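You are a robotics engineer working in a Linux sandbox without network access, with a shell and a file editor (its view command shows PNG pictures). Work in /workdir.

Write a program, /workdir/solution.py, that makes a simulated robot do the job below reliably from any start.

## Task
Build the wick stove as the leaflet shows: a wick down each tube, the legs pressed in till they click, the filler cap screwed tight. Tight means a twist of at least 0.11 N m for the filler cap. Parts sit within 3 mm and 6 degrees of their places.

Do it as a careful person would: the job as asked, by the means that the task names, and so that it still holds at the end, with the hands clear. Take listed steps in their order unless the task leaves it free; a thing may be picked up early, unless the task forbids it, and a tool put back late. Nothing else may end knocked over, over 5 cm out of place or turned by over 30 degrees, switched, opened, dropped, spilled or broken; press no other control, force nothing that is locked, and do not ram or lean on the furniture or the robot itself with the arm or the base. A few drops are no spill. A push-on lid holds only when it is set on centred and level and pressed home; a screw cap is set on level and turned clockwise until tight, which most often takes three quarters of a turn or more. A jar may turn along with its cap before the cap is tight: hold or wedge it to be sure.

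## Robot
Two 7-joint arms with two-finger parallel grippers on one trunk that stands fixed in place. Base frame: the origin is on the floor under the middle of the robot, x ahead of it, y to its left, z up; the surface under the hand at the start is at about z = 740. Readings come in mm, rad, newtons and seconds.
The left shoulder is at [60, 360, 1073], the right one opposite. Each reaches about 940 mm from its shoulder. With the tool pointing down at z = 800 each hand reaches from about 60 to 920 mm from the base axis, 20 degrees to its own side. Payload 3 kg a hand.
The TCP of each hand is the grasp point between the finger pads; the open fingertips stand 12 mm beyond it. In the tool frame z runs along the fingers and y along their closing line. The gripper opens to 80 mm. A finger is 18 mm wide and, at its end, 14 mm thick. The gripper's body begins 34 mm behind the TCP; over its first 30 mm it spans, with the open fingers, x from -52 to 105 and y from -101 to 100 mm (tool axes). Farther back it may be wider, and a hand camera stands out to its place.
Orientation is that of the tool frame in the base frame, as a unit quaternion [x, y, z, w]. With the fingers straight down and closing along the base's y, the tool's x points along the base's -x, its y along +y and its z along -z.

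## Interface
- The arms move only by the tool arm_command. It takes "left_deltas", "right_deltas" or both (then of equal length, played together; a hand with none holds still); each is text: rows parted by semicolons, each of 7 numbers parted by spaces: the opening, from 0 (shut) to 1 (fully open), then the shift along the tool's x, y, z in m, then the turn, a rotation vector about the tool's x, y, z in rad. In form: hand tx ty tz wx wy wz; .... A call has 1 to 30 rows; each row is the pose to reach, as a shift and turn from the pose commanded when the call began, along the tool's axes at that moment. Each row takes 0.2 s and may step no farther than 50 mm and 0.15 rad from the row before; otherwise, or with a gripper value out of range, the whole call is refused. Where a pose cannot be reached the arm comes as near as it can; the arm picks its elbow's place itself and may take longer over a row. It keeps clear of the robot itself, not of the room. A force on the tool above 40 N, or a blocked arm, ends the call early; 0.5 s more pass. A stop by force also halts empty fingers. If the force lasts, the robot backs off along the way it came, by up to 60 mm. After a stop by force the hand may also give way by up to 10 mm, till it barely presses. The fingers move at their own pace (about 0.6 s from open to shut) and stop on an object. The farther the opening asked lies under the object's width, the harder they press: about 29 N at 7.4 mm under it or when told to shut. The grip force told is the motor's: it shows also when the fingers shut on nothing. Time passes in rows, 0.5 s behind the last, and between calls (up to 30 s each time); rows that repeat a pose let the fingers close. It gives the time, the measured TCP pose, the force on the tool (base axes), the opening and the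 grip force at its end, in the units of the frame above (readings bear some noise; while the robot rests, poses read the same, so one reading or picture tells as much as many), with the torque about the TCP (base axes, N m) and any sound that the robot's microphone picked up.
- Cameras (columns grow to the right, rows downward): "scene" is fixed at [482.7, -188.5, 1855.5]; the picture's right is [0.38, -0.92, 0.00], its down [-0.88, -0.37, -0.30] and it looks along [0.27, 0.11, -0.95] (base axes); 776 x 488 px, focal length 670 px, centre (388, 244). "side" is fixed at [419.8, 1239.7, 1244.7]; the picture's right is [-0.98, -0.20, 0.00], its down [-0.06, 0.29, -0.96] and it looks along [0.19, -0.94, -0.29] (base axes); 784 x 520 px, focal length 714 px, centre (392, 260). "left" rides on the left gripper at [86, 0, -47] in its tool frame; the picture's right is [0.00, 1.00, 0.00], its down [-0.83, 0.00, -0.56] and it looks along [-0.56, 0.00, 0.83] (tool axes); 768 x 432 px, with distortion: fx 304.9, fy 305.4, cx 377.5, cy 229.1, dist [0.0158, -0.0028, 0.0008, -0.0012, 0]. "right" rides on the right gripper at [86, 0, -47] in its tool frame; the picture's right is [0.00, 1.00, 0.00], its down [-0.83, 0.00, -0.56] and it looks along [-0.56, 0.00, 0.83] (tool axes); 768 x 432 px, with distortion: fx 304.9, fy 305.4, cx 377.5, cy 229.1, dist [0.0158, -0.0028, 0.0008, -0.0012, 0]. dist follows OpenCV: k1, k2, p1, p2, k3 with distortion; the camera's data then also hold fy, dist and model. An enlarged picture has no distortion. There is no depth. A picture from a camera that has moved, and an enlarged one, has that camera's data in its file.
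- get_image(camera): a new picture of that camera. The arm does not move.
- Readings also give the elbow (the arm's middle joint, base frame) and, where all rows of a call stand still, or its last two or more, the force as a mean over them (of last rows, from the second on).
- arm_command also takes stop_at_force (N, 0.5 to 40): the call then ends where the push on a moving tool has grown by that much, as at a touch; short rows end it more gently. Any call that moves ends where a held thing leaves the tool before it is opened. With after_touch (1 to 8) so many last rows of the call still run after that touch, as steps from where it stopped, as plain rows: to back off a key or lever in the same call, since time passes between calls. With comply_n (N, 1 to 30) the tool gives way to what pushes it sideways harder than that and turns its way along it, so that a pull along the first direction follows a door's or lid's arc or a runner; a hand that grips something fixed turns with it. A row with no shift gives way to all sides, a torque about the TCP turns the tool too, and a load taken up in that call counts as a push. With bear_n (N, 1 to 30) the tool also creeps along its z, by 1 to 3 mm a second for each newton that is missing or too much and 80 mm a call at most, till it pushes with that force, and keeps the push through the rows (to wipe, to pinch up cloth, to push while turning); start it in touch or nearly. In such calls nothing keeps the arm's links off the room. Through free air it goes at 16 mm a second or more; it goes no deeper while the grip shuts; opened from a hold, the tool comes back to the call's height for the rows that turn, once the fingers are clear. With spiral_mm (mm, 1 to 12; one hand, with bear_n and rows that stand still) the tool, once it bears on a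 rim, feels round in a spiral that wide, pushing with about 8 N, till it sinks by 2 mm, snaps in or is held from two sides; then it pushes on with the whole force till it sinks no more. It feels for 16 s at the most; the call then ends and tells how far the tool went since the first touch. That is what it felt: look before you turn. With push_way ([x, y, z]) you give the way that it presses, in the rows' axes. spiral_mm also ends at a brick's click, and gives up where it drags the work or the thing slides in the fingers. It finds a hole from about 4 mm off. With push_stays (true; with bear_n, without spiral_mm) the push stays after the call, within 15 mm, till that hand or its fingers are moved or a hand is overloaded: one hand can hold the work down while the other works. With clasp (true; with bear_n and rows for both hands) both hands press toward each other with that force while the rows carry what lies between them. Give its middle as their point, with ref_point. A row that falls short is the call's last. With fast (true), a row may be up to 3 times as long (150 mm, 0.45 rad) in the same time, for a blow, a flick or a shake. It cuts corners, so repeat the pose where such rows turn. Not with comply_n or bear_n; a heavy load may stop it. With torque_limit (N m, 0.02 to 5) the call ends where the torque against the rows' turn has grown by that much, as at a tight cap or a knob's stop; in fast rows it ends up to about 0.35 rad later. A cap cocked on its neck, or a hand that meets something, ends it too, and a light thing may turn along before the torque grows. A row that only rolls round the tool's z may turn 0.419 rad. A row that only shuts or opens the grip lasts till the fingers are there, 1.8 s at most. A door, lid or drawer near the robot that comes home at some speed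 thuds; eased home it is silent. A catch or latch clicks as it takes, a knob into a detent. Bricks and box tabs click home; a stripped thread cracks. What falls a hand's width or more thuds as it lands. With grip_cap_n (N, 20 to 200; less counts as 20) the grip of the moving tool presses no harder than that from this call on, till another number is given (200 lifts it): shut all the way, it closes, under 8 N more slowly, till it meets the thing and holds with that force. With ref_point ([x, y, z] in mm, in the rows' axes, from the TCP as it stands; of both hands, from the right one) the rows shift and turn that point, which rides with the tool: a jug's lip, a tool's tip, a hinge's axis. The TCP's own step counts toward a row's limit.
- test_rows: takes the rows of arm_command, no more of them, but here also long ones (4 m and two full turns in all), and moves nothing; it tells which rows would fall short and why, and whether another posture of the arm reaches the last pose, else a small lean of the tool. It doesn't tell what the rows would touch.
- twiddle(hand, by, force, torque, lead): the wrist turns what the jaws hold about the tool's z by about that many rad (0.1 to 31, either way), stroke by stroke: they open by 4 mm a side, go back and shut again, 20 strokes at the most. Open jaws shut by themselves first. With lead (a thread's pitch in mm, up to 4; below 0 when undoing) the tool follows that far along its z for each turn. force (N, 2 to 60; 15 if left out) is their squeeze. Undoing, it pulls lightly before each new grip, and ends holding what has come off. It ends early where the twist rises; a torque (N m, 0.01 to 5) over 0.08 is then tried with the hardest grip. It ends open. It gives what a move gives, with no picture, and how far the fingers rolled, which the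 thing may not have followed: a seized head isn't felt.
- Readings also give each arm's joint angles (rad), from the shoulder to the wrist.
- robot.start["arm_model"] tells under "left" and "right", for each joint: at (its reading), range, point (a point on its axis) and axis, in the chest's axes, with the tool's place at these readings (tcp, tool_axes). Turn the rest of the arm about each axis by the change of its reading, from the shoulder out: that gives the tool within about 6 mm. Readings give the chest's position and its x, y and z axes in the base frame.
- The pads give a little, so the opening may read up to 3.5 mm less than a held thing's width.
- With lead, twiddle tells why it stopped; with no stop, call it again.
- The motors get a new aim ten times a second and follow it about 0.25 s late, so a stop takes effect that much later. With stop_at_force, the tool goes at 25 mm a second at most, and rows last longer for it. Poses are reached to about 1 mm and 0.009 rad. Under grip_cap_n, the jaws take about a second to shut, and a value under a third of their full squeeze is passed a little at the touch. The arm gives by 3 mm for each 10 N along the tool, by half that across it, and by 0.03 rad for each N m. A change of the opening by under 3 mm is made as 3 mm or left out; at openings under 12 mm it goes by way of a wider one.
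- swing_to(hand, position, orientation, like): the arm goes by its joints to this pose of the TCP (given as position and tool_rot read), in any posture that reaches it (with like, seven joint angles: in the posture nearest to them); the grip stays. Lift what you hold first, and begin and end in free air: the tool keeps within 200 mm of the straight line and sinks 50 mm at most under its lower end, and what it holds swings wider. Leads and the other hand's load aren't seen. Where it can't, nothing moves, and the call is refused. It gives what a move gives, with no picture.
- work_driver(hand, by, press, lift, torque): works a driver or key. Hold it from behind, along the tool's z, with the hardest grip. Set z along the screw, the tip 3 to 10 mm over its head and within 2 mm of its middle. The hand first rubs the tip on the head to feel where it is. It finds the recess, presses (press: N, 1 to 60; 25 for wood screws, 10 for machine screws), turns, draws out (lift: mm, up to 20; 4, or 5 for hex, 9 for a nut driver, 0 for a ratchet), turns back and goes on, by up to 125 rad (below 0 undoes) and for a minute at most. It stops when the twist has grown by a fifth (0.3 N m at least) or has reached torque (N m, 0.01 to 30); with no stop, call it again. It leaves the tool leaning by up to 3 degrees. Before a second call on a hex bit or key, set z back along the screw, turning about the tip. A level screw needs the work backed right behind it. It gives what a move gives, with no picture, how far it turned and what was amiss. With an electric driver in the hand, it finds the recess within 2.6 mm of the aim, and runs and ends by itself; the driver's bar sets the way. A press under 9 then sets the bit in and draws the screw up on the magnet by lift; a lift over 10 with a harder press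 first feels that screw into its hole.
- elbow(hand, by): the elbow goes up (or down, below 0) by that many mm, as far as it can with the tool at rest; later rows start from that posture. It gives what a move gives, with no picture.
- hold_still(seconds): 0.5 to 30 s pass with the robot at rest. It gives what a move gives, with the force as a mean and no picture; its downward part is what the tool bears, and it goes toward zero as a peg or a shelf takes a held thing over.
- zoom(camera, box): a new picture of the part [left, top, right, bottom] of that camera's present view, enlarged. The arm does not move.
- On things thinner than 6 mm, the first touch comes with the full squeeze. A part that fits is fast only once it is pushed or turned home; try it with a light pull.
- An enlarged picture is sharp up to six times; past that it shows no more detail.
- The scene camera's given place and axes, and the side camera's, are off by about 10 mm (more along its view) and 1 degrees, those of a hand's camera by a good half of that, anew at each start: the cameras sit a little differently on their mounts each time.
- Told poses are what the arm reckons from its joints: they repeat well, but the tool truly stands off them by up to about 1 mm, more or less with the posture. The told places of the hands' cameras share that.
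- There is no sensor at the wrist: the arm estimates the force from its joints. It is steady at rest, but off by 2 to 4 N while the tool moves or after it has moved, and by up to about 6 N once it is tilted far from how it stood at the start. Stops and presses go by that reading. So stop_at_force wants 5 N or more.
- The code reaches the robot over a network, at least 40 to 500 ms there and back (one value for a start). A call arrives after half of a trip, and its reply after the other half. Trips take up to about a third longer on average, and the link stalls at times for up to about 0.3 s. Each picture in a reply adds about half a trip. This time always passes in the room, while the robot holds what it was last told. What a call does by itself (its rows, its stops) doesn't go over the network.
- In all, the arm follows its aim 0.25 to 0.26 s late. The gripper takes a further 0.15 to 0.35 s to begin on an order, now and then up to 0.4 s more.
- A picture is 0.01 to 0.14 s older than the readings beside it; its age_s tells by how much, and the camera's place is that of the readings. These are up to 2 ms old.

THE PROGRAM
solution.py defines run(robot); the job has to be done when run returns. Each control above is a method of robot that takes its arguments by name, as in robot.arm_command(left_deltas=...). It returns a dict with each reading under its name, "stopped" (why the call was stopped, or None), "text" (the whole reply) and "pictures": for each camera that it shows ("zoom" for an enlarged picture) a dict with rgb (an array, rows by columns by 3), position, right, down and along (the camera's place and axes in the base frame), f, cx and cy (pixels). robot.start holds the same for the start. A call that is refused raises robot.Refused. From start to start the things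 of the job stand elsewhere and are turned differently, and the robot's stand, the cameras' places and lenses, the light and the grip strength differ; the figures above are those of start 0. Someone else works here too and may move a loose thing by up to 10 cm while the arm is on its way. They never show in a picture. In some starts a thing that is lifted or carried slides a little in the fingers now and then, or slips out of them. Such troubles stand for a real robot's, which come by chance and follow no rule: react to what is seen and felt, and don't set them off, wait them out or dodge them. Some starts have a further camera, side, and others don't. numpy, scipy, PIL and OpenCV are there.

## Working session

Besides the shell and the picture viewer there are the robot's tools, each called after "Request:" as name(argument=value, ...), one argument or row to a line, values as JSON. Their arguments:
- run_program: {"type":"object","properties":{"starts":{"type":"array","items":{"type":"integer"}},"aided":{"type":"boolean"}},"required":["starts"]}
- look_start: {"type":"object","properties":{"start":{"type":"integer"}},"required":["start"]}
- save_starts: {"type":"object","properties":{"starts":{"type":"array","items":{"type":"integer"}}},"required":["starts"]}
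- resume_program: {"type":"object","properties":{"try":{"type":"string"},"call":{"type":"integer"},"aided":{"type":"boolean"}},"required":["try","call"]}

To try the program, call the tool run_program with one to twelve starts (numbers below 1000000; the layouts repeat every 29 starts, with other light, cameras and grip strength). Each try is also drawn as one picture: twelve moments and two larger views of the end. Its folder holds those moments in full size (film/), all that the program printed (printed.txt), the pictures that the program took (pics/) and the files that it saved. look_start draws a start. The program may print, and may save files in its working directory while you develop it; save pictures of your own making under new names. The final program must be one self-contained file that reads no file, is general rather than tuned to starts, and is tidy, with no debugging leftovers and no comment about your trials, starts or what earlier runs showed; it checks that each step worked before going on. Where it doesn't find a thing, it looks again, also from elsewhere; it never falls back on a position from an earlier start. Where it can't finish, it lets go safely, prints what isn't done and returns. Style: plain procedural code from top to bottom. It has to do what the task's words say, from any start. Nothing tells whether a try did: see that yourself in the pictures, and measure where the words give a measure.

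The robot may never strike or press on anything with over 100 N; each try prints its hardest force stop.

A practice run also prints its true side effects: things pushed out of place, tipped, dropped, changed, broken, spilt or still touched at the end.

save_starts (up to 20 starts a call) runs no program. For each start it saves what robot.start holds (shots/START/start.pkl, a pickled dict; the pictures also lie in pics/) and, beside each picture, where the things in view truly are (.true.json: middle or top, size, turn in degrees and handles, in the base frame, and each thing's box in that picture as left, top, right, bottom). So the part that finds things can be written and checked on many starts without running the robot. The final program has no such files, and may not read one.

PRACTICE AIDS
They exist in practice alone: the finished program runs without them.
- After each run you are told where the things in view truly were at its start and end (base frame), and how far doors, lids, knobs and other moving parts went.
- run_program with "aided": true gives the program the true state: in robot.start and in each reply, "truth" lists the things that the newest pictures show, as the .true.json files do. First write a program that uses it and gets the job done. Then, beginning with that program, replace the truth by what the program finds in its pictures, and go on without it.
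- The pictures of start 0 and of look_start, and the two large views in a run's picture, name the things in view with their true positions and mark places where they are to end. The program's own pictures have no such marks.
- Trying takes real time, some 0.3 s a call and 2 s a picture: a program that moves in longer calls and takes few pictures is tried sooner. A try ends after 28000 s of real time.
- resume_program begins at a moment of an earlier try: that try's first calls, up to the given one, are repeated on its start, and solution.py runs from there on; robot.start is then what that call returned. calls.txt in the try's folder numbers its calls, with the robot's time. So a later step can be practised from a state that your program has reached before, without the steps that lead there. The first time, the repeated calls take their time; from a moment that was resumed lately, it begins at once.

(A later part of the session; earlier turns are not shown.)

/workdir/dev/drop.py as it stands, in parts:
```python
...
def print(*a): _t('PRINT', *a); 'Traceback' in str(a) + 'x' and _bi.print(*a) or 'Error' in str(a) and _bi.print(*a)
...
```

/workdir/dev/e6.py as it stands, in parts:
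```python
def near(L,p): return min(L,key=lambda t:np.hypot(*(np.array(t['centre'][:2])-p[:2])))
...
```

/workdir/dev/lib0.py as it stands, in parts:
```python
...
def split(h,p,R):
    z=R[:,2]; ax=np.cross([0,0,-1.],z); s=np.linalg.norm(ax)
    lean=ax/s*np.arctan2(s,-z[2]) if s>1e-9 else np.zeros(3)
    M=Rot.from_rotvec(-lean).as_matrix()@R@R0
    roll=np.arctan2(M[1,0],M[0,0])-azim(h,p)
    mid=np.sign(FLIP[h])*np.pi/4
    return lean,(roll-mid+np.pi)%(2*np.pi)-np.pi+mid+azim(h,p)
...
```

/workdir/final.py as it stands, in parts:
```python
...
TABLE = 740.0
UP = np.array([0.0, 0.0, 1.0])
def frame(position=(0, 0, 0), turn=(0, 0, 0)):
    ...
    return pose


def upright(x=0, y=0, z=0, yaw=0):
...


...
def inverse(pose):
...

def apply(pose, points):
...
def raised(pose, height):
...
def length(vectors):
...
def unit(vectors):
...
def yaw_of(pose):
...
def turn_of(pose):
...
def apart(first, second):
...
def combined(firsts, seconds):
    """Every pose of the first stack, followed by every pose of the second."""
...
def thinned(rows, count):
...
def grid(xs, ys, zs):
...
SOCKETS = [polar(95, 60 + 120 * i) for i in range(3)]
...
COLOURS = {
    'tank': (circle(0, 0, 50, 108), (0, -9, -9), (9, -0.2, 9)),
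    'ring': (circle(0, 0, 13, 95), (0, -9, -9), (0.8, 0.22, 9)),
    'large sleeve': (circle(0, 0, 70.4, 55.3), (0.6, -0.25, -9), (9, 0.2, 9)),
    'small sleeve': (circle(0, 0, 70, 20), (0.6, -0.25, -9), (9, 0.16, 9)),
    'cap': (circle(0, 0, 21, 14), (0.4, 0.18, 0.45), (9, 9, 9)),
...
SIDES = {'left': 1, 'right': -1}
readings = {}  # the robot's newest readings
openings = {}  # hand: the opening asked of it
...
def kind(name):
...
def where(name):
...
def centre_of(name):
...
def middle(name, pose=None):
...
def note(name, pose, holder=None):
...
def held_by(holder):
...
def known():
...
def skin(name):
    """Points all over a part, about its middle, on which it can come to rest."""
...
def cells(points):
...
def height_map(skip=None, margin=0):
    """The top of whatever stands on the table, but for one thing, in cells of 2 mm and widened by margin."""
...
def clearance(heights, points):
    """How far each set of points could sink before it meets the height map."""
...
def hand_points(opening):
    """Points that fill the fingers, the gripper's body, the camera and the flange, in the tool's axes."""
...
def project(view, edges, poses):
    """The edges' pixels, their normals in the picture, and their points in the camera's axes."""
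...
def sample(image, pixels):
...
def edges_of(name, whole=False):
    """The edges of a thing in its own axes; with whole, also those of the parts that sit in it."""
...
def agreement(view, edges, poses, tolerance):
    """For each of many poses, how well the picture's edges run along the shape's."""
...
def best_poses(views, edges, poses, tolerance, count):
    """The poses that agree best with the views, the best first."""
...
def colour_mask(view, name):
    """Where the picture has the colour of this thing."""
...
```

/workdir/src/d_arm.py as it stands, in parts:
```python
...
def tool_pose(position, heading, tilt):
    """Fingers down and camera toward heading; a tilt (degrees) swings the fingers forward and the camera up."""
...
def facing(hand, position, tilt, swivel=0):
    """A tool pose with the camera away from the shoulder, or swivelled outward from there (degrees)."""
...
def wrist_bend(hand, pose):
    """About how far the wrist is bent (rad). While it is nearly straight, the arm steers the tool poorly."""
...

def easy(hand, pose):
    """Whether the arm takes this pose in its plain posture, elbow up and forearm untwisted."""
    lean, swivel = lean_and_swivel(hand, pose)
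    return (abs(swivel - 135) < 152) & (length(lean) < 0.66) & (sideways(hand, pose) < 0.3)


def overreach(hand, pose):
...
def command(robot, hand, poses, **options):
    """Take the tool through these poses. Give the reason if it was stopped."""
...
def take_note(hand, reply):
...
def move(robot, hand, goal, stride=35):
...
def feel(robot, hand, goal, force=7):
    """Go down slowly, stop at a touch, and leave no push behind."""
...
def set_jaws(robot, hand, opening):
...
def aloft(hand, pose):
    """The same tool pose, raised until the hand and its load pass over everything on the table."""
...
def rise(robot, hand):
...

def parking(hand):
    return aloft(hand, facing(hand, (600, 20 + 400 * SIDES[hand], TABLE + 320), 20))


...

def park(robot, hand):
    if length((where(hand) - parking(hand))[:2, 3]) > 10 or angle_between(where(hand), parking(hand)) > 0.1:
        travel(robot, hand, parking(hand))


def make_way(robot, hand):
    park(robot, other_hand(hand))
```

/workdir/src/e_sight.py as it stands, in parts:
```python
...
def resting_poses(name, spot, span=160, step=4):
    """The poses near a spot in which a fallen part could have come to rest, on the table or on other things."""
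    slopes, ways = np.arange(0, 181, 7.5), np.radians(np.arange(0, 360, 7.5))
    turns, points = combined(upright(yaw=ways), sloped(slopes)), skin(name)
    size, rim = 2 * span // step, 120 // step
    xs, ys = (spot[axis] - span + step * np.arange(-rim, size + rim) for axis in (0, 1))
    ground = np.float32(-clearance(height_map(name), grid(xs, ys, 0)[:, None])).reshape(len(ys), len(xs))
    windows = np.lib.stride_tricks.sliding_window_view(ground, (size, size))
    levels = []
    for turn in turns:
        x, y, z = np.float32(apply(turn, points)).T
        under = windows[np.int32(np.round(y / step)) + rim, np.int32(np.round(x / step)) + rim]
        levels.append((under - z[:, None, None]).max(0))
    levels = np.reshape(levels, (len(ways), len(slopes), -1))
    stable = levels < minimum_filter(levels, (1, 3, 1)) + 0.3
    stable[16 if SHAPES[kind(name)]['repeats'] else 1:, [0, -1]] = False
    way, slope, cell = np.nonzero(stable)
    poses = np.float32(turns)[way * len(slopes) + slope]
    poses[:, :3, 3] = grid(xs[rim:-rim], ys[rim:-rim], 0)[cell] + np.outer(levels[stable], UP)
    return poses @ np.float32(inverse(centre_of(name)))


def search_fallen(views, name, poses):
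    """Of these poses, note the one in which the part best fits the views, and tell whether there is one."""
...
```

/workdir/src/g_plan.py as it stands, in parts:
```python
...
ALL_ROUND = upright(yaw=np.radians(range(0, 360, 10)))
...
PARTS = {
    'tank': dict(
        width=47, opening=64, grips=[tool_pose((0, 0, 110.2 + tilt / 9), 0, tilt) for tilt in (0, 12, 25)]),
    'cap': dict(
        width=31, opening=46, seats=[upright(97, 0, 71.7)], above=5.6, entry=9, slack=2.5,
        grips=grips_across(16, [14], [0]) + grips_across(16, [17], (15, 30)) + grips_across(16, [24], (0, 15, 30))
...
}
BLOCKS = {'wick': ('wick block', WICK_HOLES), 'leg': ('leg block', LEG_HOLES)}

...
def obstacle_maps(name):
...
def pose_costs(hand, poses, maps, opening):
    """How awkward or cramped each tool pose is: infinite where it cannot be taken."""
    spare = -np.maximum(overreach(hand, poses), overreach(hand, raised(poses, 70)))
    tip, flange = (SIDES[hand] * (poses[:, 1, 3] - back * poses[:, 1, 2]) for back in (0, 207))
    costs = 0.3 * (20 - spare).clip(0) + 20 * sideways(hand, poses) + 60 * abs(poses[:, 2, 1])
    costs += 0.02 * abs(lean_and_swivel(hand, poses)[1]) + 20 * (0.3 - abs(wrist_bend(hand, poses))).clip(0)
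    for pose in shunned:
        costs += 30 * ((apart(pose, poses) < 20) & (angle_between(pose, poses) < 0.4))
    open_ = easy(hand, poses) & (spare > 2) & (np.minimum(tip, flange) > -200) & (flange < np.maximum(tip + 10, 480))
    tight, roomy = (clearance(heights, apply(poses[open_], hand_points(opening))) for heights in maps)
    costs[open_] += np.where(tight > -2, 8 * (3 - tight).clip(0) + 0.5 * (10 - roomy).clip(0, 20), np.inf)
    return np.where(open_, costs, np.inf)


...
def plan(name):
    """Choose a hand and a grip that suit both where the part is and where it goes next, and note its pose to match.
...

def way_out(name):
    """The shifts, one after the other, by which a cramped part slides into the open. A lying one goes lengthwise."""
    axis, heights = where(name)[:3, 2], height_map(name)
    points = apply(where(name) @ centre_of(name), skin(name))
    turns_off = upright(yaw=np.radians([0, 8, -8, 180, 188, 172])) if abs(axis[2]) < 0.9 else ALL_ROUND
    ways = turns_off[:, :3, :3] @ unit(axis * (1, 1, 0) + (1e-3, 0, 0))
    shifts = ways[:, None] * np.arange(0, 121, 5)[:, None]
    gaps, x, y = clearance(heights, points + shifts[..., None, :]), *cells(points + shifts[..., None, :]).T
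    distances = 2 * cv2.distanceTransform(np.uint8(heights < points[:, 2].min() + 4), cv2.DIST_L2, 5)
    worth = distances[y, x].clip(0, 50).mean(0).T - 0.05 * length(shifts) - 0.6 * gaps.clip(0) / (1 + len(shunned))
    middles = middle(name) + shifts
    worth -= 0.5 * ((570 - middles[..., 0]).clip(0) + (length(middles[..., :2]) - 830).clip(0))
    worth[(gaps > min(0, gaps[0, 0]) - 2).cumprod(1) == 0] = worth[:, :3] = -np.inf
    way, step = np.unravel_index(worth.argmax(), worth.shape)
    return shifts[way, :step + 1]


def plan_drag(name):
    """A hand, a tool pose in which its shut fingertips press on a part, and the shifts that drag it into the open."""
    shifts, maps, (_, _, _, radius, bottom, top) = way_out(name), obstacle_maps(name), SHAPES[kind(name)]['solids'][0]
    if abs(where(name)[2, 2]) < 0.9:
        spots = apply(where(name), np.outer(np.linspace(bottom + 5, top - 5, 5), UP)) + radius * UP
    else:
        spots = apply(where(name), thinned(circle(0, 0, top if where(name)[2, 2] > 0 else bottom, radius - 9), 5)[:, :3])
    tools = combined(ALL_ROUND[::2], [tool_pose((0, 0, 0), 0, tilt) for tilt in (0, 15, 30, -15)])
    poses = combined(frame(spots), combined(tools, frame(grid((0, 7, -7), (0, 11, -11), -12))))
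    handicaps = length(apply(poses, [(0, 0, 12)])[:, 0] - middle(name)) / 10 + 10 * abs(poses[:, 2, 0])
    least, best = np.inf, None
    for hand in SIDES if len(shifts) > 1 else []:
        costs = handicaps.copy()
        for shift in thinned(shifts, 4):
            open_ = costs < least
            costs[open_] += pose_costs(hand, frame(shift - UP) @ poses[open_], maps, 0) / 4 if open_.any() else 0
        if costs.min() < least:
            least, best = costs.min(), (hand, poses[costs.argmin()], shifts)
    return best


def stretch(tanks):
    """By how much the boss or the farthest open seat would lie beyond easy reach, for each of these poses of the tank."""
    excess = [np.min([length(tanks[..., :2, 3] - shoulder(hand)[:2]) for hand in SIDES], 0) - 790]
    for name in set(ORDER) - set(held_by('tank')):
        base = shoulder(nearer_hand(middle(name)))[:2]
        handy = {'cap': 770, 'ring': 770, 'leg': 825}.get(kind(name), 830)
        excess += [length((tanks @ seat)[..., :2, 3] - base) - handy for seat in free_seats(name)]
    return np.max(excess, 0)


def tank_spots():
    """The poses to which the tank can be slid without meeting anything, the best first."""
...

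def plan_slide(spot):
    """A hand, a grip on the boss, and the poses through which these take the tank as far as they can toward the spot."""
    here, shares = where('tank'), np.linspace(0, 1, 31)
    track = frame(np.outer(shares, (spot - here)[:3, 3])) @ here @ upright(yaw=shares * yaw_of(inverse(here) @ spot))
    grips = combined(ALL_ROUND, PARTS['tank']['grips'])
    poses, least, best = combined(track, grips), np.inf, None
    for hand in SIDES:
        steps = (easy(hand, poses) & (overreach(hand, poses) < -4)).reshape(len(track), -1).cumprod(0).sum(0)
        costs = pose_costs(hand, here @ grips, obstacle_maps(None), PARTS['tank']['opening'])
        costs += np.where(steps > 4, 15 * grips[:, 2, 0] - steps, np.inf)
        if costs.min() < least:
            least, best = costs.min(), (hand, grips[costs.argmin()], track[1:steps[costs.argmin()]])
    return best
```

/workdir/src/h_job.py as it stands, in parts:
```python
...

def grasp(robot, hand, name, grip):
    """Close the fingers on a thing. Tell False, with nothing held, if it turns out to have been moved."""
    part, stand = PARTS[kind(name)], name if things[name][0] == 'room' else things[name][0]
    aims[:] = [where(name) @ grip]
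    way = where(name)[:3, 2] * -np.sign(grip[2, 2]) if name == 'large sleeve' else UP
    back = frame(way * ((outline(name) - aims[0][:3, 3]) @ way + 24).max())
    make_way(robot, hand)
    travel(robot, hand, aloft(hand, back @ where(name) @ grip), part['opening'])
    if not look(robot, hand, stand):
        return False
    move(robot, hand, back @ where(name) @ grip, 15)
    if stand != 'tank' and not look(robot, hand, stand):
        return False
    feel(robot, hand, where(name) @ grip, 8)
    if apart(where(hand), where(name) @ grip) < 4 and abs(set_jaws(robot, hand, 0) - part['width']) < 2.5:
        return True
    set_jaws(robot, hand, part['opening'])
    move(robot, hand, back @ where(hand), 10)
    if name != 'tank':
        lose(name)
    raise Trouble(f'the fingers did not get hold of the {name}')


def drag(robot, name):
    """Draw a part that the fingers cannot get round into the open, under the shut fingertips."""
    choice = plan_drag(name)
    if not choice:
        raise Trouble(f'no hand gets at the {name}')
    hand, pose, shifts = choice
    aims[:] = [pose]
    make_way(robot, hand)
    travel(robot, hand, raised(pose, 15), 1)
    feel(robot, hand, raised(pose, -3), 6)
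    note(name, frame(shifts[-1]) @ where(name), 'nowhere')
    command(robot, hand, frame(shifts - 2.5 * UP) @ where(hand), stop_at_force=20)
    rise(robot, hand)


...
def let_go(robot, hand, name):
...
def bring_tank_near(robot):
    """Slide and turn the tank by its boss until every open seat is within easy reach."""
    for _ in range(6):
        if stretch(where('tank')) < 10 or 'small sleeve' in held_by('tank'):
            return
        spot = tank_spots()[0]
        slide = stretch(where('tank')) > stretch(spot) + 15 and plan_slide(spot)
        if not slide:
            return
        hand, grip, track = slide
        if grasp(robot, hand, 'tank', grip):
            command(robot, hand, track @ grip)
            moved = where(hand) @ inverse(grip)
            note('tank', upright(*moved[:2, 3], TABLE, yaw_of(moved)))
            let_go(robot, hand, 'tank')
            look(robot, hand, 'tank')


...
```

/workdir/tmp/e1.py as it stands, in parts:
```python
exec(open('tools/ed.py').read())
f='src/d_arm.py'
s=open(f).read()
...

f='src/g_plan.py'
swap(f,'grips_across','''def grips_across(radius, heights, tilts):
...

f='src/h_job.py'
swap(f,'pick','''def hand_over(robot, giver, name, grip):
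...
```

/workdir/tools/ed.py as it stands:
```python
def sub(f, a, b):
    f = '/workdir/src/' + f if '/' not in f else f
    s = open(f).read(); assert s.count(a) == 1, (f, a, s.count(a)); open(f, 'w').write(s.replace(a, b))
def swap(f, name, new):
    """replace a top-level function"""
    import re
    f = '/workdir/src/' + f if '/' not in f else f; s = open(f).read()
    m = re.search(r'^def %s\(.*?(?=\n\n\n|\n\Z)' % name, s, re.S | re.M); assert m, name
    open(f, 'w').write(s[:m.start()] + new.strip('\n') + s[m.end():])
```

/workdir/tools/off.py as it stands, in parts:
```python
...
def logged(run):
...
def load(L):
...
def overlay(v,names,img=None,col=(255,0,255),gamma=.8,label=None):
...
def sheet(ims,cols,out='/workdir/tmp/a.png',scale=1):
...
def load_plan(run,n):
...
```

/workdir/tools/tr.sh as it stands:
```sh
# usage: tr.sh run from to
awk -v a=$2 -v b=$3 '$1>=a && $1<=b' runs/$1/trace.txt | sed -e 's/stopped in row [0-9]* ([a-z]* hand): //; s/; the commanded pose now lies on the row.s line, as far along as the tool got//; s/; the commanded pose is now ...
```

```bash
cd /workdir && bash tools/tr.sh 020_start43 24 47 130; grep -h "^\(19[0-9]\|20[0-7]\) " runs/020_start3/trace.txt | grep " q " | sed 's/ F .* q / /; s/STOP.*/STOP/' | cut -c1-140;  grep -h "^\(31[0-9]\|32[0-9]\|33[0-3]\) " runs/020_start4/trace.txt | grep " q " | sed 's/ F .* q / /; s/STOP.*/STOP/' | cut -c1-140
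```

```text
 24 55.3 calibrate/travel/move r [794,-61,943] F [-1,1,2] w 80.0 g 0.0 
 25 56.5 settle tank [0.93,651] at [838,-46,789] tilt 1 true-est [-1,3,2] tilt 0 0s
 26 56.5 travel/rise/move r [794,-61,948] F [-1,0,0] w 80.0 g 0.1 
 27 58.9 calibrate/travel/move r [794,-63,949] F [-0,2,1] w 80.0 g 0.1 
 28 62.5 calibrate/travel/move r [795,-63,943] F [-1,2,3] w 80.0 g 0.1 
 29 63.6 settle tank [0.89,720] at [834,-43,789] tilt 1 true-est [3,0,3] tilt 0 0s
 30 63.6 travel/rise/move r [792,-65,948] F [-0,1,0] w 80.0 g 0.0 
 31 66.1 park/travel/move r [600,-380,1059] F [-1,-0,0] w 80.0 g 0.0 
 32 71.7 find/travel/move l [620,230,1089] F [0,0,-0] w 80.0 g 0.0 
 33 73.8 search ring 1.0 at [842,-302,755] tilt 0 true-est [-2,-1,-0] tilt 0 1s
 33 73.8 search large sleeve 1.0 at [869,369,775] tilt 0 true-est [0,-0,-0] tilt 0 1s
 33 73.8 search leg block 0.0 lost 4s
 33 73.8 search wick block 1.0 at [722,185,753] tilt 0 true-est [-0,0,-0] tilt 0 5s
 33 73.8 search small sleeve 1.0 at [704,386,776] tilt 0 true-est [-0,0,-0] tilt 0 1s
 33 73.8 search cap 1.0 at [562,-7,751] tilt 0 true-est [-1,1,0] tilt 0 1s
 34 73.8 park/travel/move l [600,420,1059] F [0,-0,-1] w 80.0 g 0.1 
 35 90.2 find/travel/move r [620,-230,1089] F [1,0,1] w 80.0 g 0.0 
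 36 92.2 search leg block 1.0 at [605,-198,755] tilt 0 true-est [-1,0,0] tilt 0 4s
 37 92.2 grasp/travel/move r [838,-41,916] F [-1,0,2] w 64.0 g 0.0 
 38 102.2 settle tank [0.91,714] at [838,-42,792] tilt 0 true-est [-0,0,-0] tilt 0 0s
 39 102.2 btn/grasp/move r [838,-42,868] F [1,0,0] w 64.0 g 0.2 
 40 104.9 btn/grasp/feel r [838,-41,852] F [0,-1,0] w 64.0 g 0.1 
 41 107.1 btn/grasp/set_jaws r [838,-41,858] F [0,0,7] w 0.0 g 28.3 
 42 109.1 btn/grasp/set_jaws r [838,-41,858] F [0,0,0] w 63.2 g 0.0 
 43 111.5 btn/grasp/move r [838,-41,867] F [2,0,0] w 63.2 g 0.1 
 43 112.9 PRINT the fingers did not get hold of the tank
 44 112.9 free_hands/rise/move r [838,-40,917] F [1,0,0] w 63.2 g 0.1 
 45 114.4 grasp/travel/move r [837,-41,916] F [-0,2,1] w 63.2 g 0.0 
 46 117.9 settle tank [0.07,745] at [844,-33,792] tilt 0 true-est [17,45,-0] tilt 0 0s
 47 117.9 search tank 1.0 at [861,12,792] tilt 0 true-est [-0,0,-0] tilt 0 2s
 47 117.9 plan cap right tilt 0 room [1] 0.7s
190  419.4 sits/travel/move l [592.1, -49.5, 980.3] [0.3, 0.3, 0.3, 2.1, -0.5, 0.1, -2.7] 
192  421.8 sits/travel/move l [681.9, 106.6, 980.2] [0.1, 0.3, 0.2, 2.1, -0.4, 0.1, -2.8] 
194  424.2 sits/travel/move l [803.9, 39.3, 980.9] [0.2, 0.9, 0.4, 1.0, -0.3, 1.1, -3.0] 
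196  426.4 park/travel/move l [599.4, 419.0, 1061.3] [-0.3, -0.1, 0.1, 2.4, 0.0, 0.6, -3.2] 
197  430.5 views_of/travel/untwist r [600.6, -379.7, 1160.8] [2.0, 0.5, -2.2, 2.2, 0.5, 0.9, -3.5] 
198  432.2 views_of/travel/untwist r [604.9, -362.7, 1129.2] [1.6, -0.9, -1.2, 2.1, -1.1, 1.3, -2.5] STOP
199  436.7 views_of/travel/move r [635.1, -163.9, 979.4] [2.1, -0.9, -1.7, 2.2, -1.7, 0.7, -2.1] 
201  439.3 views_of/travel/untwist r [635.4, -164.5, 1080.0] [1.9, -0.9, -1.4, 2.2, -1.4, 0.8, -2.3] 
202  441.2 views_of/travel/untwist r [629.8, -298.0, 1117.1] [1.7, -1.1, -1.2, 2.2, -1.3, 1.2, -2.3] STOP
203  442.8 views_of/travel/move r [554.6, -6.1, 979.5] [2.3, -1.1, -1.6, 2.2, -1.8, 0.8, -2.1] 
205  445.5 views_of/travel/untwist r [554.5, -6.8, 1079.7] [2.3, -1.0, -1.4, 2.2, -1.5, 0.9, -2.2] 
206  447.5 views_of/travel/untwist r [618.2, -284.4, 1125.0] [1.8, -1.1, -1.2, 2.2, -1.3, 1.3, -2.3] STOP
207  449.3 views_of/travel/move r [617.7, -285.6, 1125.1] [1.7, -1.0, -1.2, 2.2, -1.2, 1.2, -2.4] STOP
311  682.0 views_of/travel/move r [600.0, 44.7, 980.7] [0.6, 0.4, 0.0, 1.8, 0.0, 0.8, -3.1] 
313  683.9 views_of/travel/move r [686.5, -111.0, 979.9] [0.5, 0.4, -0.1, 1.8, 0.1, 0.8, -3.2] 
315  686.7 views_of/travel/move r [564.7, -305.6, 979.1] [0.1, -0.1, -0.1, 2.7, -0.7, -0.1, -2.5] 
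317  718.7 views_of/travel/move r [516.3, -134.2, 979.8] [0.4, -0.1, -0.1, 2.7, -0.7, -0.1, -2.6] 
319  721.5 views_of/travel/move r [650.1, -93.8, 979.6] [0.9, 0.4, -0.5, 1.9, 0.3, 0.7, -3.3] 
321  723.9 views_of/travel/move r [700.1, -267.5, 980.6] [0.8, 0.4, -0.7, 1.9, 0.3, 0.7, -3.4] 
323  725.8 drag/travel/move r [594.0, -171.6, 943.8] [0.8, 0.2, -0.4, 2.5, 0.5, 0.0, -3.6] 
324  743.9 drag/travel/move r [593.1, -170.5, 775.3] [0.2, 0.6, 0.1, 2.4, 0.2, -0.4, -3.3] 
325  745.5 pick/drag/feel r [594.8, -170.6, 763.3] [0.3, 0.7, 0.1, 2.4, 0.1, -0.4, -3.2] STOP
326  747.4 pick/drag r [510.8, -159.2, 761.7] [0.4, 0.6, 0.0, 2.6, 0.1, -0.6, -3.2] 
327  751.6 drag/rise/move r [509.5, -159.5, 978.4] [2.6, 0.2, -2.0, 2.7, 0.8, 0.1, -3.6] 
329  755.0 views_of/travel/untwist r [509.0, -159.3, 1079.0] [2.7, 0.5, -2.2, 2.6, 0.8, 0.5, -3.6] 
330  756.7 views_of/travel/untwist r [600.2, -379.7, 1139.6] [1.6, -1.1, -1.1, 2.2, -1.2, 1.4, -2.4] 
331  761.2 views_of/travel/move r [528.2, -321.7, 1025.4] [1.4, -1.3, -1.3, 2.6, -1.6, 1.1, -2.2] STOP
333  762.9 views_of/travel/move r [505.3, -298.3, 990.7] [1.4, -1.3, -1.4, 2.7, -1.8, 1.0, -2.1] STOP
```

```bash
cd /workdir && cat > tools/elb.py <<'E'
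import sys,glob,re,numpy as np
for f in sorted(sum([glob.glob('/workdir/runs/%s*/trace.txt'%a) for a in sys.argv[1:]],[])):
    out={'l':[],'r':[]}; first=[]; st={'l':0,'r':0}
    for l in open(f):
        m=re.match(r' *(\d+) +[\d.]+ (\S+) ([lr]) (\[.*?\]).* q (\[.*?\])',l)
        if not m: continue
        q=eval(m[5]); h=m[3]
        # elbow offset from the shoulder: outward is positive
        R=lambda a,ax:{'z':np.array([[np.cos(a),-np.sin(a),0],[np.sin(a),np.cos(a),0],[0,0,1]]),'y':np.array([[np.cos(a),0,np.sin(a)],[0,1,0],[-np.sin(a),0,np.cos(a)]])}[ax]
        e=R(-q[0],'z')@R(q[1],'y')@R(-q[2],'z')@[82,0,316]
        out[h].append((e[1],abs(q[2]),q[5],q[6]))
        t=abs(q[2])>1.3
        if t and not st[h]: first.append('%s#%s %s'%(h,m[1],m[2].split('/')[0]))
        st[h]=t
    print(f.split('/')[-2],*['%s out %.0f..%.0f q3 %.1f q6 %.1f q7 %.1f..%.1f |'%(h,a[:,0].min(),a[:,0].max(),a[:,1].max(),a[:,2].min(),a[:,3].min(),a[:,3].max()) for h,a in ((h,np.array(out[h])) for h in out)],*first[:4])
E
python tools/elb.py 016 017 020; grep -h "^ \?\(9[5-9]\|10[0-9]\|11[0-4]\) " runs/020_start3/trace.txt | grep " q " | sed 's/ Mz .* w / /; s/ g .* q / /; s/STOP.*/STOP/' | cut -c1-170
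```

```text
016_start0 l out -227..80 q3 0.8 q6 -0.1 q7 -3.5..-0.0 | r out -197..41 q3 0.7 q6 0.1 q7 -3.7..-0.1 |
016_start2 l out -217..95 q3 1.8 q6 -0.2 q7 -3.5..-0.1 | r out -172..58 q3 0.8 q6 -0.1 q7 -3.6..-0.1 | l#627 pick
016_start30 l out -286..78 q3 1.1 q6 -0.1 q7 -3.5..0.6 | r out -185..70 q3 0.8 q6 0.0 q7 -3.4..-0.2 |
016_start5 l out -219..80 q3 0.9 q6 -0.4 q7 -3.5..1.7 | r out -179..39 q3 0.6 q6 -0.2 q7 -3.6..-0.1 |
017_start32 l out -205..45 q3 0.7 q6 -0.1 q7 -3.5..0.5 | r out -172..39 q3 0.8 q6 -0.2 q7 -3.6..-0.1 |
017_start33 l out -168..49 q3 0.7 q6 -0.3 q7 -3.6..-0.1 | r out -211..36 q3 0.7 q6 0.1 q7 -3.5..0.2 |
017_start35 l out -212..52 q3 0.8 q6 -0.2 q7 -3.6..-0.2 | r out -194..41 q3 0.7 q6 0.1 q7 -3.2..0.2 |
017_start36 l out -208..28 q3 0.9 q6 -0.3 q7 -3.4..0.3 | r out -179..31 q3 0.5 q6 -0.1 q7 -3.7..-0.1 |
017_start37 l out -215..95 q3 0.9 q6 -0.2 q7 -3.5..0.9 | r out -200..25 q3 0.4 q6 0.1 q7 -3.2..-0.1 |
017_start38 l out -185..92 q3 0.8 q6 -0.2 q7 -3.5..-0.2 | r out -243..49 q3 0.8 q6 0.0 q7 -3.7..-0.2 |
017_start39 l out -223..44 q3 0.7 q6 -0.1 q7 -3.3..-0.1 | r out -241..50 q3 1.2 q6 0.0 q7 -3.6..0.7 |
017_start40 l out -272..49 q3 1.1 q6 -0.4 q7 -3.5..0.1 | r out -172..44 q3 0.8 q6 0.1 q7 -3.6..-0.1 |
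020_start3 l out -213..49 q3 0.8 q6 -0.2 q7 -3.5..-0.2 | r out -276..256 q3 2.2 q6 -0.1 q7 -3.6..-0.2 | r#174 park r#199 views_of r#203 views_of
020_start4 l out -232..49 q3 0.8 q6 -0.1 q7 -3.5..-0.2 | r out -205..310 q3 2.2 q6 -0.6 q7 -3.7..-0.2 | r#327 drag r#333 views_of
020_start41 l out -183..95 q3 1.3 q6 -0.2 q7 -3.6..0.9 | r out -211..41 q3 0.7 q6 -0.2 q7 -3.7..-0.1 |
020_start43 l out -191..49 q3 0.8 q6 -0.1 q7 -3.5..-0.2 | r out -208..44 q3 0.7 q6 0.2 q7 -3.5..-0.1 |
 95  229.3 pick/grasp/move l [661.1, 94.4, 786.2] F [-0.5, -0.6, 1.1] 45.9 [0.7, 0.8, -0.3, 1.7, 0.3, 0.7, -0.6] 
 97  232.2 pick/grasp/feel l [662.1, 94.2, 755.0] F [-0.7, 0.1, 0.9] 45.9 [0.7, 0.8, -0.3, 1.7, 0.3, 0.6, -0.6] 
 98  235.6 pick/grasp/set_jaws l [662.0, 94.0, 755.1] F [-0.5, 0.1, 0.9] 31.3 [0.7, 0.8, -0.3, 1.7, 0.3, 0.6, -0.6] 
 99  237.5 pick/move l [661.9, 94.3, 784.9] F [-0.2, 0.1, -0.5] 31.3 [0.7, 0.8, -0.3, 1.7, 0.3, 0.7, -0.6] 
100  239.0 pick/rise/move l [661.6, 94.5, 917.4] F [-0.6, -0.6, -0.9] 31.3 [0.7, 0.5, -0.3, 1.8, 0.2, 0.9, -0.5] 
101  241.1 hand_over/travel/move l [620.0, 1.8, 1141.2] F [-0.4, -1.1, -2.3] 31.3 [0.2, 0.2, 0.1, 2.0, 1.7, 1.3, -2.2] 
103  244.8 hand_over/travel/move r [615.5, -187.9, 1124.5] F [1.5, -0.2, -0.6] 45.6 [1.0, 0.1, -1.1, 2.1, 1.4, 1.4, -1.3] 
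104  251.3 travel/move/move r [620.1, -135.1, 1141.4] F [2.9, -0.6, 1.2] 45.6 [0.9, 0.3, -0.9, 2.1, 1.7, 1.7, -0.6] 
105  253.2 pick/hand_over/move r [620.2, -54.9, 1140.1] F [1.7, -1.4, 0.0] 45.6 [1.0, 0.3, -0.9, 2.0, 1.8, 1.6, -0.6] 
106  255.1 pick/hand_over/feel r [620.6, -4.8, 1140.9] F [2.7, -0.4, -1.7] 45.6 [1.0, 0.3, -0.8, 2.0, 1.9, 1.5, -0.6] 
107  259.2 pick/hand_over/set_jaws r [620.7, -4.5, 1140.0] F [3.0, -2.0, -1.5] 31.9 [1.0, 0.3, -0.8, 2.0, 1.9, 1.5, -0.6] 
108  261.2 pick/hand_over/set_jaws l [620.3, 1.8, 1141.4] F [0.7, -0.9, -1.1] 46.2 [0.2, 0.2, 0.1, 2.0, 1.7, 1.3, -2.2] 
109  262.6 pick/hand_over/move l [620.2, 131.6, 1140.9] F [0.0, -0.8, -2.8] 46.2 [0.0, 0.2, 0.0, 2.1, 1.6, 1.5, -2.2] 
110  265.1 park/travel/move l [600.5, 419.4, 1059.1] F [-0.5, -0.7, 1.4] 46.2 [-0.1, -0.1, -0.0, 2.4, -0.0, 0.6, -3.1] 
112  269.4 set_in/travel/move r [656.4, 18.5, 941.5] F [0.6, 0.0, 0.0] 31.9 [1.3, 0.8, -1.0, 1.6, 0.9, 1.1, -2.2] 
113  275.6 travel/move/move r [659.6, 22.1, 914.4] F [-0.5, -0.8, 0.2] 31.9 [1.2, 0.9, -0.9, 1.4, 0.8, 1.2, -2.4] 
114  276.9 set_in/travel/move r [659.6, 22.1, 874.4] F [-0.8, 0.1, 0.5] 31.9 [1.2, 1.0, -0.9, 1.5, 0.8, 1.1, -2.4] 
```

```bash
cd /workdir && cat > tmp/e2.py <<'E'
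exec(open('tools/ed.py').read())
f='src/d_arm.py'
s=open(f).read()
a=s.index('def parking('); b=s.index('def make_way')
s=s[:a]+'''def park(robot, hand):
    """Take the hand aside, and there bring the arm back into its plain posture if it has drifted from that."""
    rest = facing(hand, (600, 20 + 400 * SIDES[hand], TABLE + 320), 20, 20)
    rest = raised(aloft(hand, rest), 60) if held_by(hand) else rest
    if apart(where(hand), rest) > 10:
        rise(robot, hand)
        move(robot, hand, rest)
    if twist(hand) > 0.7:
        take_note(hand, robot.swing_to(hand=hand, position=rest[:3, 3].tolist(), like=[0, -0.1, 0, 2.3, 0, 0.6, -2.8],
                                       orientation=Rotation.from_rotvec(turn_of(rest)).as_quat().tolist()))


def travel(robot, hand, goal, opening=None):
    """Go up, across and down to the goal."""
    rise(robot, hand)
    if twist(hand) > 1.3 and easy(hand, where(hand)) and apart(aloft(hand, goal), where(hand)) > 60:
        park(robot, hand)
    openings[hand] = opening or openings[hand]
    if apart(goal, aloft(hand, goal)) > 2:
        move(robot, hand, aloft(hand, goal))
    move(robot, hand, goal)


'''+s[b:]
open(f,'w').write(s)
sub(f,'''def easy(''','''def twist(hand):
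    """How far the upper arm or the forearm is rolled (rad)."""
    return np.abs(readings[hand + '_joint angles'])[[2, 4]].max()


def easy(''')
f='src/g_plan.py'
sub(f,"""    open_ = easy(hand, poses) & (spare > 2) & (np.minimum(tip, flange) > -200) & (flange < np.maximum(tip + 10, 480))
""","""    open_ = easy(hand, poses) & (spare > 2) & (wrist_bend(hand, poses) > -0.45)
    open_ &= (np.minimum(tip, flange) > -200) & (flange < np.maximum(tip + 10, 480))
""")
sub(f,"""    'tank': dict(
        width=47, opening=64, grips=[tool_pose((0, 0, 110.2 + tilt / 9), 0, tilt) for tilt in (0, 12, 25)]),
""","")
sub(f,"""BLOCKS = {""","""# The tank's handles: the boss in its middle, and the sockets for the legs.
BOSS = dict(width=47, opening=64, spots=[(0, 0, 110.2)], tilts=(0, 12, 25))
SOCKET = dict(width=21, opening=36, spots=[(x, y, 69) for x, y in SOCKETS], tilts=(0, 15, 30))
BLOCKS = {""")
swap(f,'plan_slide','''def plan_slide(spot, handle):
    """A hand, a grip on this handle, and the poses through which these take the tank toward the spot.

    By a socket the tank is not turned, and only drawn part of the way.
    """
    here, shares, maps = where('tank'), np.linspace(0, 1 if handle is BOSS else 0.5, 31), obstacle_maps(None)
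    turn = yaw_of(inverse(here) @ spot) if handle is BOSS else 0
    track = frame(np.outer(shares, (spot - here)[:3, 3])) @ here @ upright(yaw=shares * turn)
    grips = combined(ALL_ROUND, [tool_pose((0, 0, tilt / 9), 0, tilt) for tilt in handle['tilts']])
    grips = combined(frame(handle['spots']), grips)
    poses, least, best = combined(track, grips), np.inf, None
    for hand in SIDES:
        steps = (easy(hand, poses) & (overreach(hand, poses) < -4)).reshape(len(track), -1).cumprod(0).sum(0)
        costs = pose_costs(hand, here @ grips, maps, handle['opening'])
        costs += np.where(steps > 4, 15 * grips[:, 2, 0] - steps, np.inf)
        if costs.min() < least:
            least, best = costs.min(), (hand, handle, grips[costs.argmin()], track[1:steps[costs.argmin()]])
    return best
''')
swap(f,'plan_drag','''def plan_drag(name):
    """How the shut fingertips bring a part into the open: pushing it from behind, or else pressing on its top.

    Give the hand, the tool pose in which they touch down, and their shifts from there.
    """
    shifts, maps = way_out(name), obstacle_maps(name)
    track = upright(*middle(name), np.arctan2(shifts[-1, 1], shifts[-1, 0]))
    points = apply(inverse(track) @ where(name) @ centre_of(name), skin(name))
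    (rear, side, bottom), top = points.min(0), points[:, 2].max()
    tools = combined(ALL_ROUND[::3], [tool_pose((0, 0, 0), 0, tilt) @ upright(z=-12) for tilt in (0, 15, 30, -15)])
    pushing = grid(rear - 18, np.linspace(-6, 6, 5), bottom + 3), np.linspace((0, 0, 0), 7 * track[:3, 0], len(shifts)) + UP
    pressing = grid(*[np.linspace(side, -side, 5) * 0.8] * 2, top), -2.5 * UP
    for spots, extra in (pushing, pressing) if len(shifts) > 1 else ():
        poses, least, best = combined(track @ frame(spots), tools), np.inf, None
        for hand in SIDES:
            costs = sum(pose_costs(hand, frame(shift) @ poses, maps, 0) for shift in thinned(shifts, 4)) / 4
            costs += np.repeat(length(spots[:, :2]), len(tools)) + 20 * abs(np.sin(2 * yaw_of(inverse(track) @ poses)))
            if costs.min() < least:
                least, best = costs.min(), (hand, poses[costs.argmin()], shifts + extra)
        if best:
            return best
    return None
''')
f='src/h_job.py'
sub(f,'''def grasp(robot, hand, name, grip):''','''def grasp(robot, hand, name, grip, handle=None):''')
sub(f,'''part, stand = PARTS[kind(name)], name if''','''part, stand = handle or PARTS[kind(name)], name if''')
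sub(f,'''        slide = stretch(where('tank')) > stretch(spot) + 15 and plan_slide(spot)
''','''        slide = stretch(where('tank')) > stretch(spot) + 15 and (plan_slide(spot, BOSS) or plan_slide(spot, SOCKET))
''')
sub(f,'''        hand, grip, track = slide
        if grasp(robot, hand, 'tank', grip):''','''        hand, handle, grip, track = slide
        if grasp(robot, hand, 'tank', grip, handle):''')
sub(f,'''            let_go(robot, hand, 'tank')
''','''            set_jaws(robot, hand, handle['opening'])
            rise(robot, hand)
''')
sub(f,"Slide and turn the tank by its boss until","Slide and turn the tank until")
sub(f,"""    travel(robot, hand, raised(pose, 15), 1)
    feel(robot, hand, raised(pose, -3), 6)
    note(name, frame(shifts[-1]) @ where(name), 'nowhere')
    command(robot, hand, frame(shifts - 2.5 * UP) @ where(hand), stop_at_force=20)
""","""    travel(robot, hand, raised(pose, 30), 1)
    feel(robot, hand, raised(pose, -6), 6)
    note(name, frame(shifts[-1] - shifts[0]) @ where(name), 'nowhere')
    command(robot, hand, frame(shifts) @ where(hand), stop_at_force=20)
""")
sub(f,"Draw a part that the fingers cannot get round into the open, under the shut fingertips.","Slide a part that the fingers cannot get round into the open, with the shut fingertips.")
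E
python tmp/e2.py; cat > tmp/r9.py <<'E'
exec(open('tools/off.py').read())
name=load_plan('020_start43',47); sp=tank_spots()[0]; print(sp[:3,3],stretch(sp),stretch(where('tank')))
print(plan_slide(sp,BOSS)); r=plan_slide(sp,SOCKET); print(r[0],where('tank')@r[2],r[3][-1][:3,3])
name=load_plan('020_start4',322); t=time.time(); r=plan_drag(name); print(r[0],r[1],r[2][[0,-1]],time.time()-t)
V=logged('020_start3'); name='wick 1'
I=[i for i,L in enumerate(V) if 'views_of' in L['stack'] and L['n']>208][:4]; print([V[i]['n'] for i in I])
views=[load(V[i]) for i in I]
sheet([overlay(v,[]) for v in views],2)
E
python tmp/r9.py; grep "search_fallen" runs/020_start3/trace.txt | tail -22 | head -5
```

```text
[741.35 -37.59 740.  ] -4.325059701995201 113.66222039131026
None
right [[  0.89   0.38   0.24 773.48]
 [  0.37  -0.92   0.1  -23.71]
 [  0.26  -0.    -0.97 810.67]
 [  0.     0.     0.     1.  ]] [801.35 -12.59 740.  ]
226  478.2   search_fallen wick 1 0.0 lost 21s
235  514.8   search_fallen wick 1 0.0 lost 19s
244  549.6   search_fallen wick 1 0.0 lost 19s
253  583.0   search_fallen wick 1 0.0 lost 18s
262  618.0   search_fallen wick 1 0.0 lost 19sTraceback (most recent call last):
  File "/workdir/tmp/r9.py", line 4, in <module>
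    name=load_plan('020_start4',322); t=time.time(); r=plan_drag(name); print(r[0],r[1],r[2][[0,-1]],time.time()-t)
                                                                              ~^^^
TypeError: 'NoneType' object is not subscriptable
```

View /workdir/tmp/a.png

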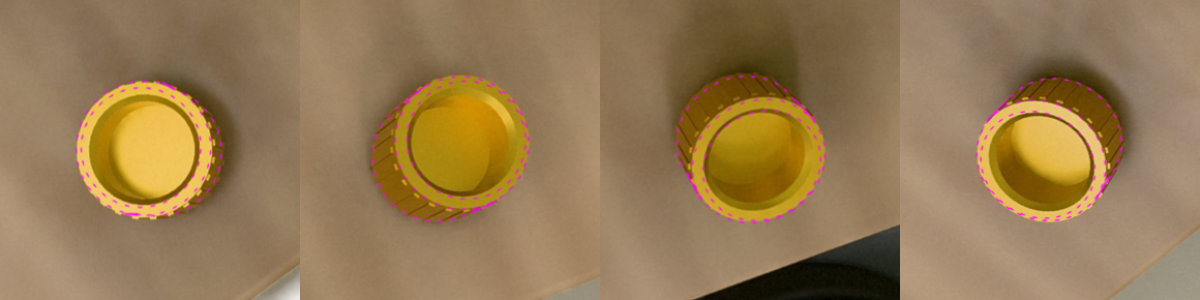

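```bash
cd /workdir && cat > tmp/r9.py <<'E'
exec(open('tools/off.py').read())
name=load_plan('020_start4',322); print(where(name),way_out(name)[-1])
V=logged('020_start4'); I=[i for i,L in enumerate(V) if 'views_of' in L['stack'] and L['n']>297][:2]
ims=[overlay(load(V[i]),[]) for i in I]
V=logged('020_start3'); name='wick 1'
I=[i for i,L in enumerate(V) if 'views_of' in L['stack'] and L['n']>208][:4]; print([V[i]['n'] for i in I])
views=[load(V[i]) for i in I]
sheet(ims+[overlay(v,[]) for v in views],3,scale=.6)
E
python tmp/r9.py
```

```text
[[   0.02    0.27    0.96  593.19]
 [  -0.01    0.96   -0.27 -167.19]
 [  -1.      0.      0.02  743.88]
 [   0.      0.      0.      1.  ]] [-84.2   11.66   0.  ]
[220, 222, 224, 226]
```

View /workdir/tmp/a.png

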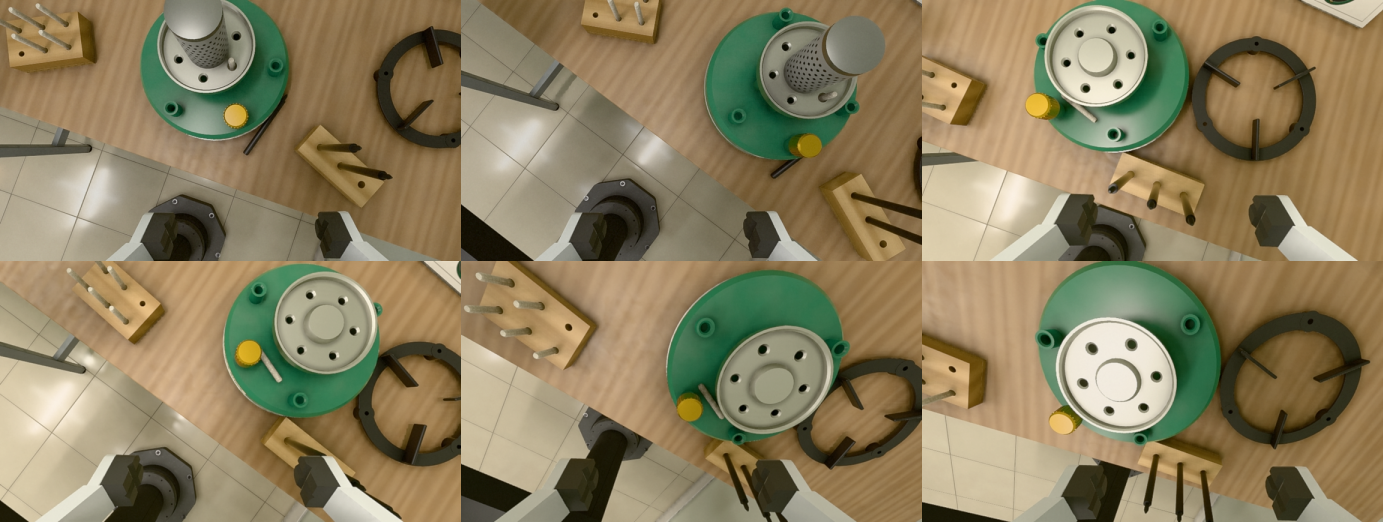

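```bash
cd /workdir && cat > tmp/e3.py <<'E'
exec(open('tools/ed.py').read())
f='src/g_plan.py'
s=open(f).read()
a=s.index('def way_out('); b=s.index('def stretch')
s=s[:a]+'''def ways_out(name):
    """Shifts by which a cramped part could slide into the open, the best first. A lying one goes lengthwise."""
    axis, heights = where(name)[:3, 2], height_map(name)
    points = apply(where(name) @ centre_of(name), skin(name))
    turns_off = upright(yaw=np.radians([0, 8, -8, 180, 188, 172])) if abs(axis[2]) < 0.9 else ALL_ROUND[::3]
    shifts = (turns_off[:, :3, :3] @ unit(axis * (1, 1, 0) + (1e-3, 0, 0)))[:, None] * np.arange(0, 121, 15)[:, None]
    gaps, x, y = clearance(heights, points + shifts[..., None, :]), *cells(points + shifts[..., None, :]).T
    distances = 2 * cv2.distanceTransform(np.uint8(heights < points[:, 2].min() + 4), cv2.DIST_L2, 5)
    worth = distances[y, x].clip(0, 50).mean(0).T - 0.05 * length(shifts) - 0.6 * gaps.clip(0) / (1 + len(shunned))
    middles = middle(name) + shifts
    worth -= 0.5 * ((570 - middles[..., 0]).clip(0) + (length(middles[..., :2]) - 830).clip(0))
    open_ = (gaps > min(0, gaps[0, 0]) - 2).cumprod(1) * (worth > worth[0, 0]) > 0
    return shifts[open_][np.argsort(-worth[open_])]


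def plan_drag(name, shift):
    """How the shut fingertips make a part go this shift: pushing it from behind, or else pressing on its flat top.

    Give the hand, the tool pose in which they touch down, and their shifts from there.
    """
    track, maps = upright(*middle(name), np.arctan2(shift[1], shift[0])), obstacle_maps(name)
    points = apply(inverse(track) @ where(name) @ centre_of(name), skin(name))
    (rear, side, bottom), top = points.min(0), points[:, 2].max()
    tools = combined(ALL_ROUND[::3], [tool_pose((0, 0, 0), 0, tilt) @ upright(z=-12) for tilt in (0, 15, 30, -15)])
    methods = [(grid(rear - 18, np.linspace(-8, 8, 7), bottom + 3), np.linspace(UP, UP + shift + 7 * unit(shift), 25))]
    if abs(where(name)[2, 2]) > 0.9:
        methods += [(grid(*[(0, side, -side)] * 2, top), np.linspace(0, shift, 25) - 2.5 * UP)]
    for spots, shifts in methods:
        poses = combined(track @ frame(spots), tools)
        costs = np.repeat(length(spots[:, :2]), len(tools)) + 20 * abs(np.sin(2 * yaw_of(inverse(track) @ poses)))
        costs = {hand: costs + np.mean([pose_costs(hand, step @ poses, maps, 0) for step in frame(shifts[::8])], 0)
                 for hand in SIDES}
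        hand = min(SIDES, key=lambda side: costs[side].min())
        if costs[hand].min() < np.inf:
            return hand, poses[costs[hand].argmin()], shifts
    return None


'''+s[b:]
open(f,'w').write(s)
sub('h_job.py',"choice = plan_drag(name)\n","choice = next(filter(None, (plan_drag(name, shift) for shift in ways_out(name)[:30])), None)\n")
sub('e_sight.py',"""    ground = np.float32(-clearance(height_map(name), grid(xs, ys, 0)[:, None])).reshape(len(ys), len(xs))
    windows = np.lib.stride_tricks.sliding_window_view(ground, (size, size))
""","""    ground = -clearance(minimum_filter(height_map(name), 3), grid(xs, ys, 0)[:, None])
    windows = np.lib.stride_tricks.sliding_window_view(np.float32(ground).reshape(len(ys), len(xs)), (size, size))
""")
E
python tmp/e3.py; cat > tmp/r9.py <<'E'
exec(open('tools/off.py').read())
def dr(name):
    t=time.time(); W=ways_out(name); r=next(filter(None, (plan_drag(name, shift) for shift in W[:30])), None); print(len(W), r and (r[0],r[1][:3],r[2][-1]),time.time()-t)
name=load_plan('020_start4',322); dr(name)
V=logged('020_start3'); name='wick 1'
I=[i for i,L in enumerate(V) if 'views_of' in L['stack'] and L['n']>208][:4]
views=[load(V[i]) for i in I]
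print(search_fallen(views,name,resting_poses(name,np.r_[middle(name)[:2],TABLE])),middle(name))
if name in known(): print(plan(name)); dr(name)
E
python tmp/r9.py
```

```text
33 None 7.296553134918213
False [699.41 -29.5  821.14]
```

```bash
cd /workdir && cat > tmp/r9.py <<'E'
exec(open('tools/off.py').read())
name=load_plan('020_start4',322); W=ways_out(name); print(W[:,:2].round().tolist()); maps=obstacle_maps(name)
for shift in W[[0,-1]].tolist()+[where(name)[:3,2]*(30,30,0)]:
    shift=np.array(shift)
    track=upright(*middle(name), np.arctan2(shift[1], shift[0]))
    points = apply(inverse(track) @ where(name) @ centre_of(name), skin(name)); (rear, side, bottom)=points.min(0)
    tools = combined(ALL_ROUND[::3], [tool_pose((0, 0, 0), 0, tilt) @ upright(z=-12) for tilt in (0, 15, 30, -15)])
    poses=combined(track@frame(grid(rear - 18, np.linspace(-8, 8, 7), bottom + 3)),tools)
    C=np.array([clearance(maps[0],apply(s@poses,hand_points(0))) for s in frame(np.linspace(UP,UP+shift,4))])
    print(shift,bottom,C[:,C.min(0).argmax()],C.max(1))
V=logged('020_start3'); name='wick 1'
I=[i for i,L in enumerate(V) if 'views_of' in L['stack'] and L['n']>208][:4]
views=[load(V[i]) for i in I]
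P=resting_poses(name,np.r_[middle(name)[:2],TABLE]); M=middle(name,P); near=length(M-(675,-9,794))<6; print(near.sum(),M[near][:5])
spots=thinned(COLOURS['wick'][0],6)
if near.any():
  b=best_poses(views,edges_of(name),P[near],4,1); print([sample(colour_mask(v,name),project(v,spots,b)[0]).mean() for v in views],[agreement(v,edges_of(name),b,4) for v in views])
  for v in views:
    t=sample(v['tones'],project(v,spots,b)[0])[0]; print((t[:,0]/np.median(v['tones'][...,0])),t[:,1]/t[:,0])
E
python tmp/r9.py
```

```text
[[-89.0, 12.0], [-74.0, 10.0], [-87.0, 25.0], [110.0, -49.0], [-104.0, 14.0], [-59.0, 8.0], [-72.0, 21.0], [-101.0, 29.0], [96.0, -43.0], [-82.0, 36.0], [-96.0, 43.0], [-58.0, 16.0], [-45.0, 6.0], [-69.0, 30.0], [-119.0, 16.0], [82.0, -36.0], [-115.0, 33.0], [115.0, -33.0], [-110.0, 49.0], [-43.0, 12.0], [-55.0, 24.0], [-30.0, 4.0], [69.0, -30.0], [101.0, -29.0], [-29.0, 8.0], [-41.0, 18.0], [-15.0, 2.0], [55.0, -24.0], [-27.0, 12.0], [87.0, -25.0], [-14.0, 4.0], [-14.0, 6.0], [41.0, -18.0]]
[-89.15  12.35   0.  ] -6.888456768446336 [-36.95 -38.11 -36.95 -28.02] [-34.78 -34.78 -36.95 -21.73]
[ 41.15 -18.22   0.  ] -6.888456768446336 [-8.18 -8.18 -8.18 -8.18] [ 0.09  0.09 -5.18 -8.18]
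[28.84 -8.22  0.  ] -6.888456768446335 [-2.08 -2.18 -2.18 -5.18] [ 2.42  0.09  0.09 -5.18]
52 [[671.41  -5.5  794.  ]
 [671.41 -13.5  794.  ]
 [671.41  -9.5  794.  ]
 [675.41  -9.5  794.  ]
 [671.41  -5.5  794.  ]]
[np.float32(1.0), np.float32(0.6666667), np.float32(0.44466147), np.float32(1.0)] [array([0.44], dtype=float32), array([0.36], dtype=float32), array([0.53], dtype=float32), array([-0.01], dtype=float32)]
[1.9  1.87 1.16 1.3  1.37 1.47] [0.05 0.05 0.11 0.11 0.1  0.11]
[0.99 0.83 1.08 1.28 1.33 1.46] [0.5  0.41 0.1  0.1  0.08 0.1 ]
[0.65 0.7  0.69 0.87 0.89 1.09] [0.07 0.08 0.09 0.09 0.09 0.1 ]
[2.02 2.03 2.03 1.7  1.65 2.  ] [0.05 0.06 0.06 0.04 0.03 0.06]
```

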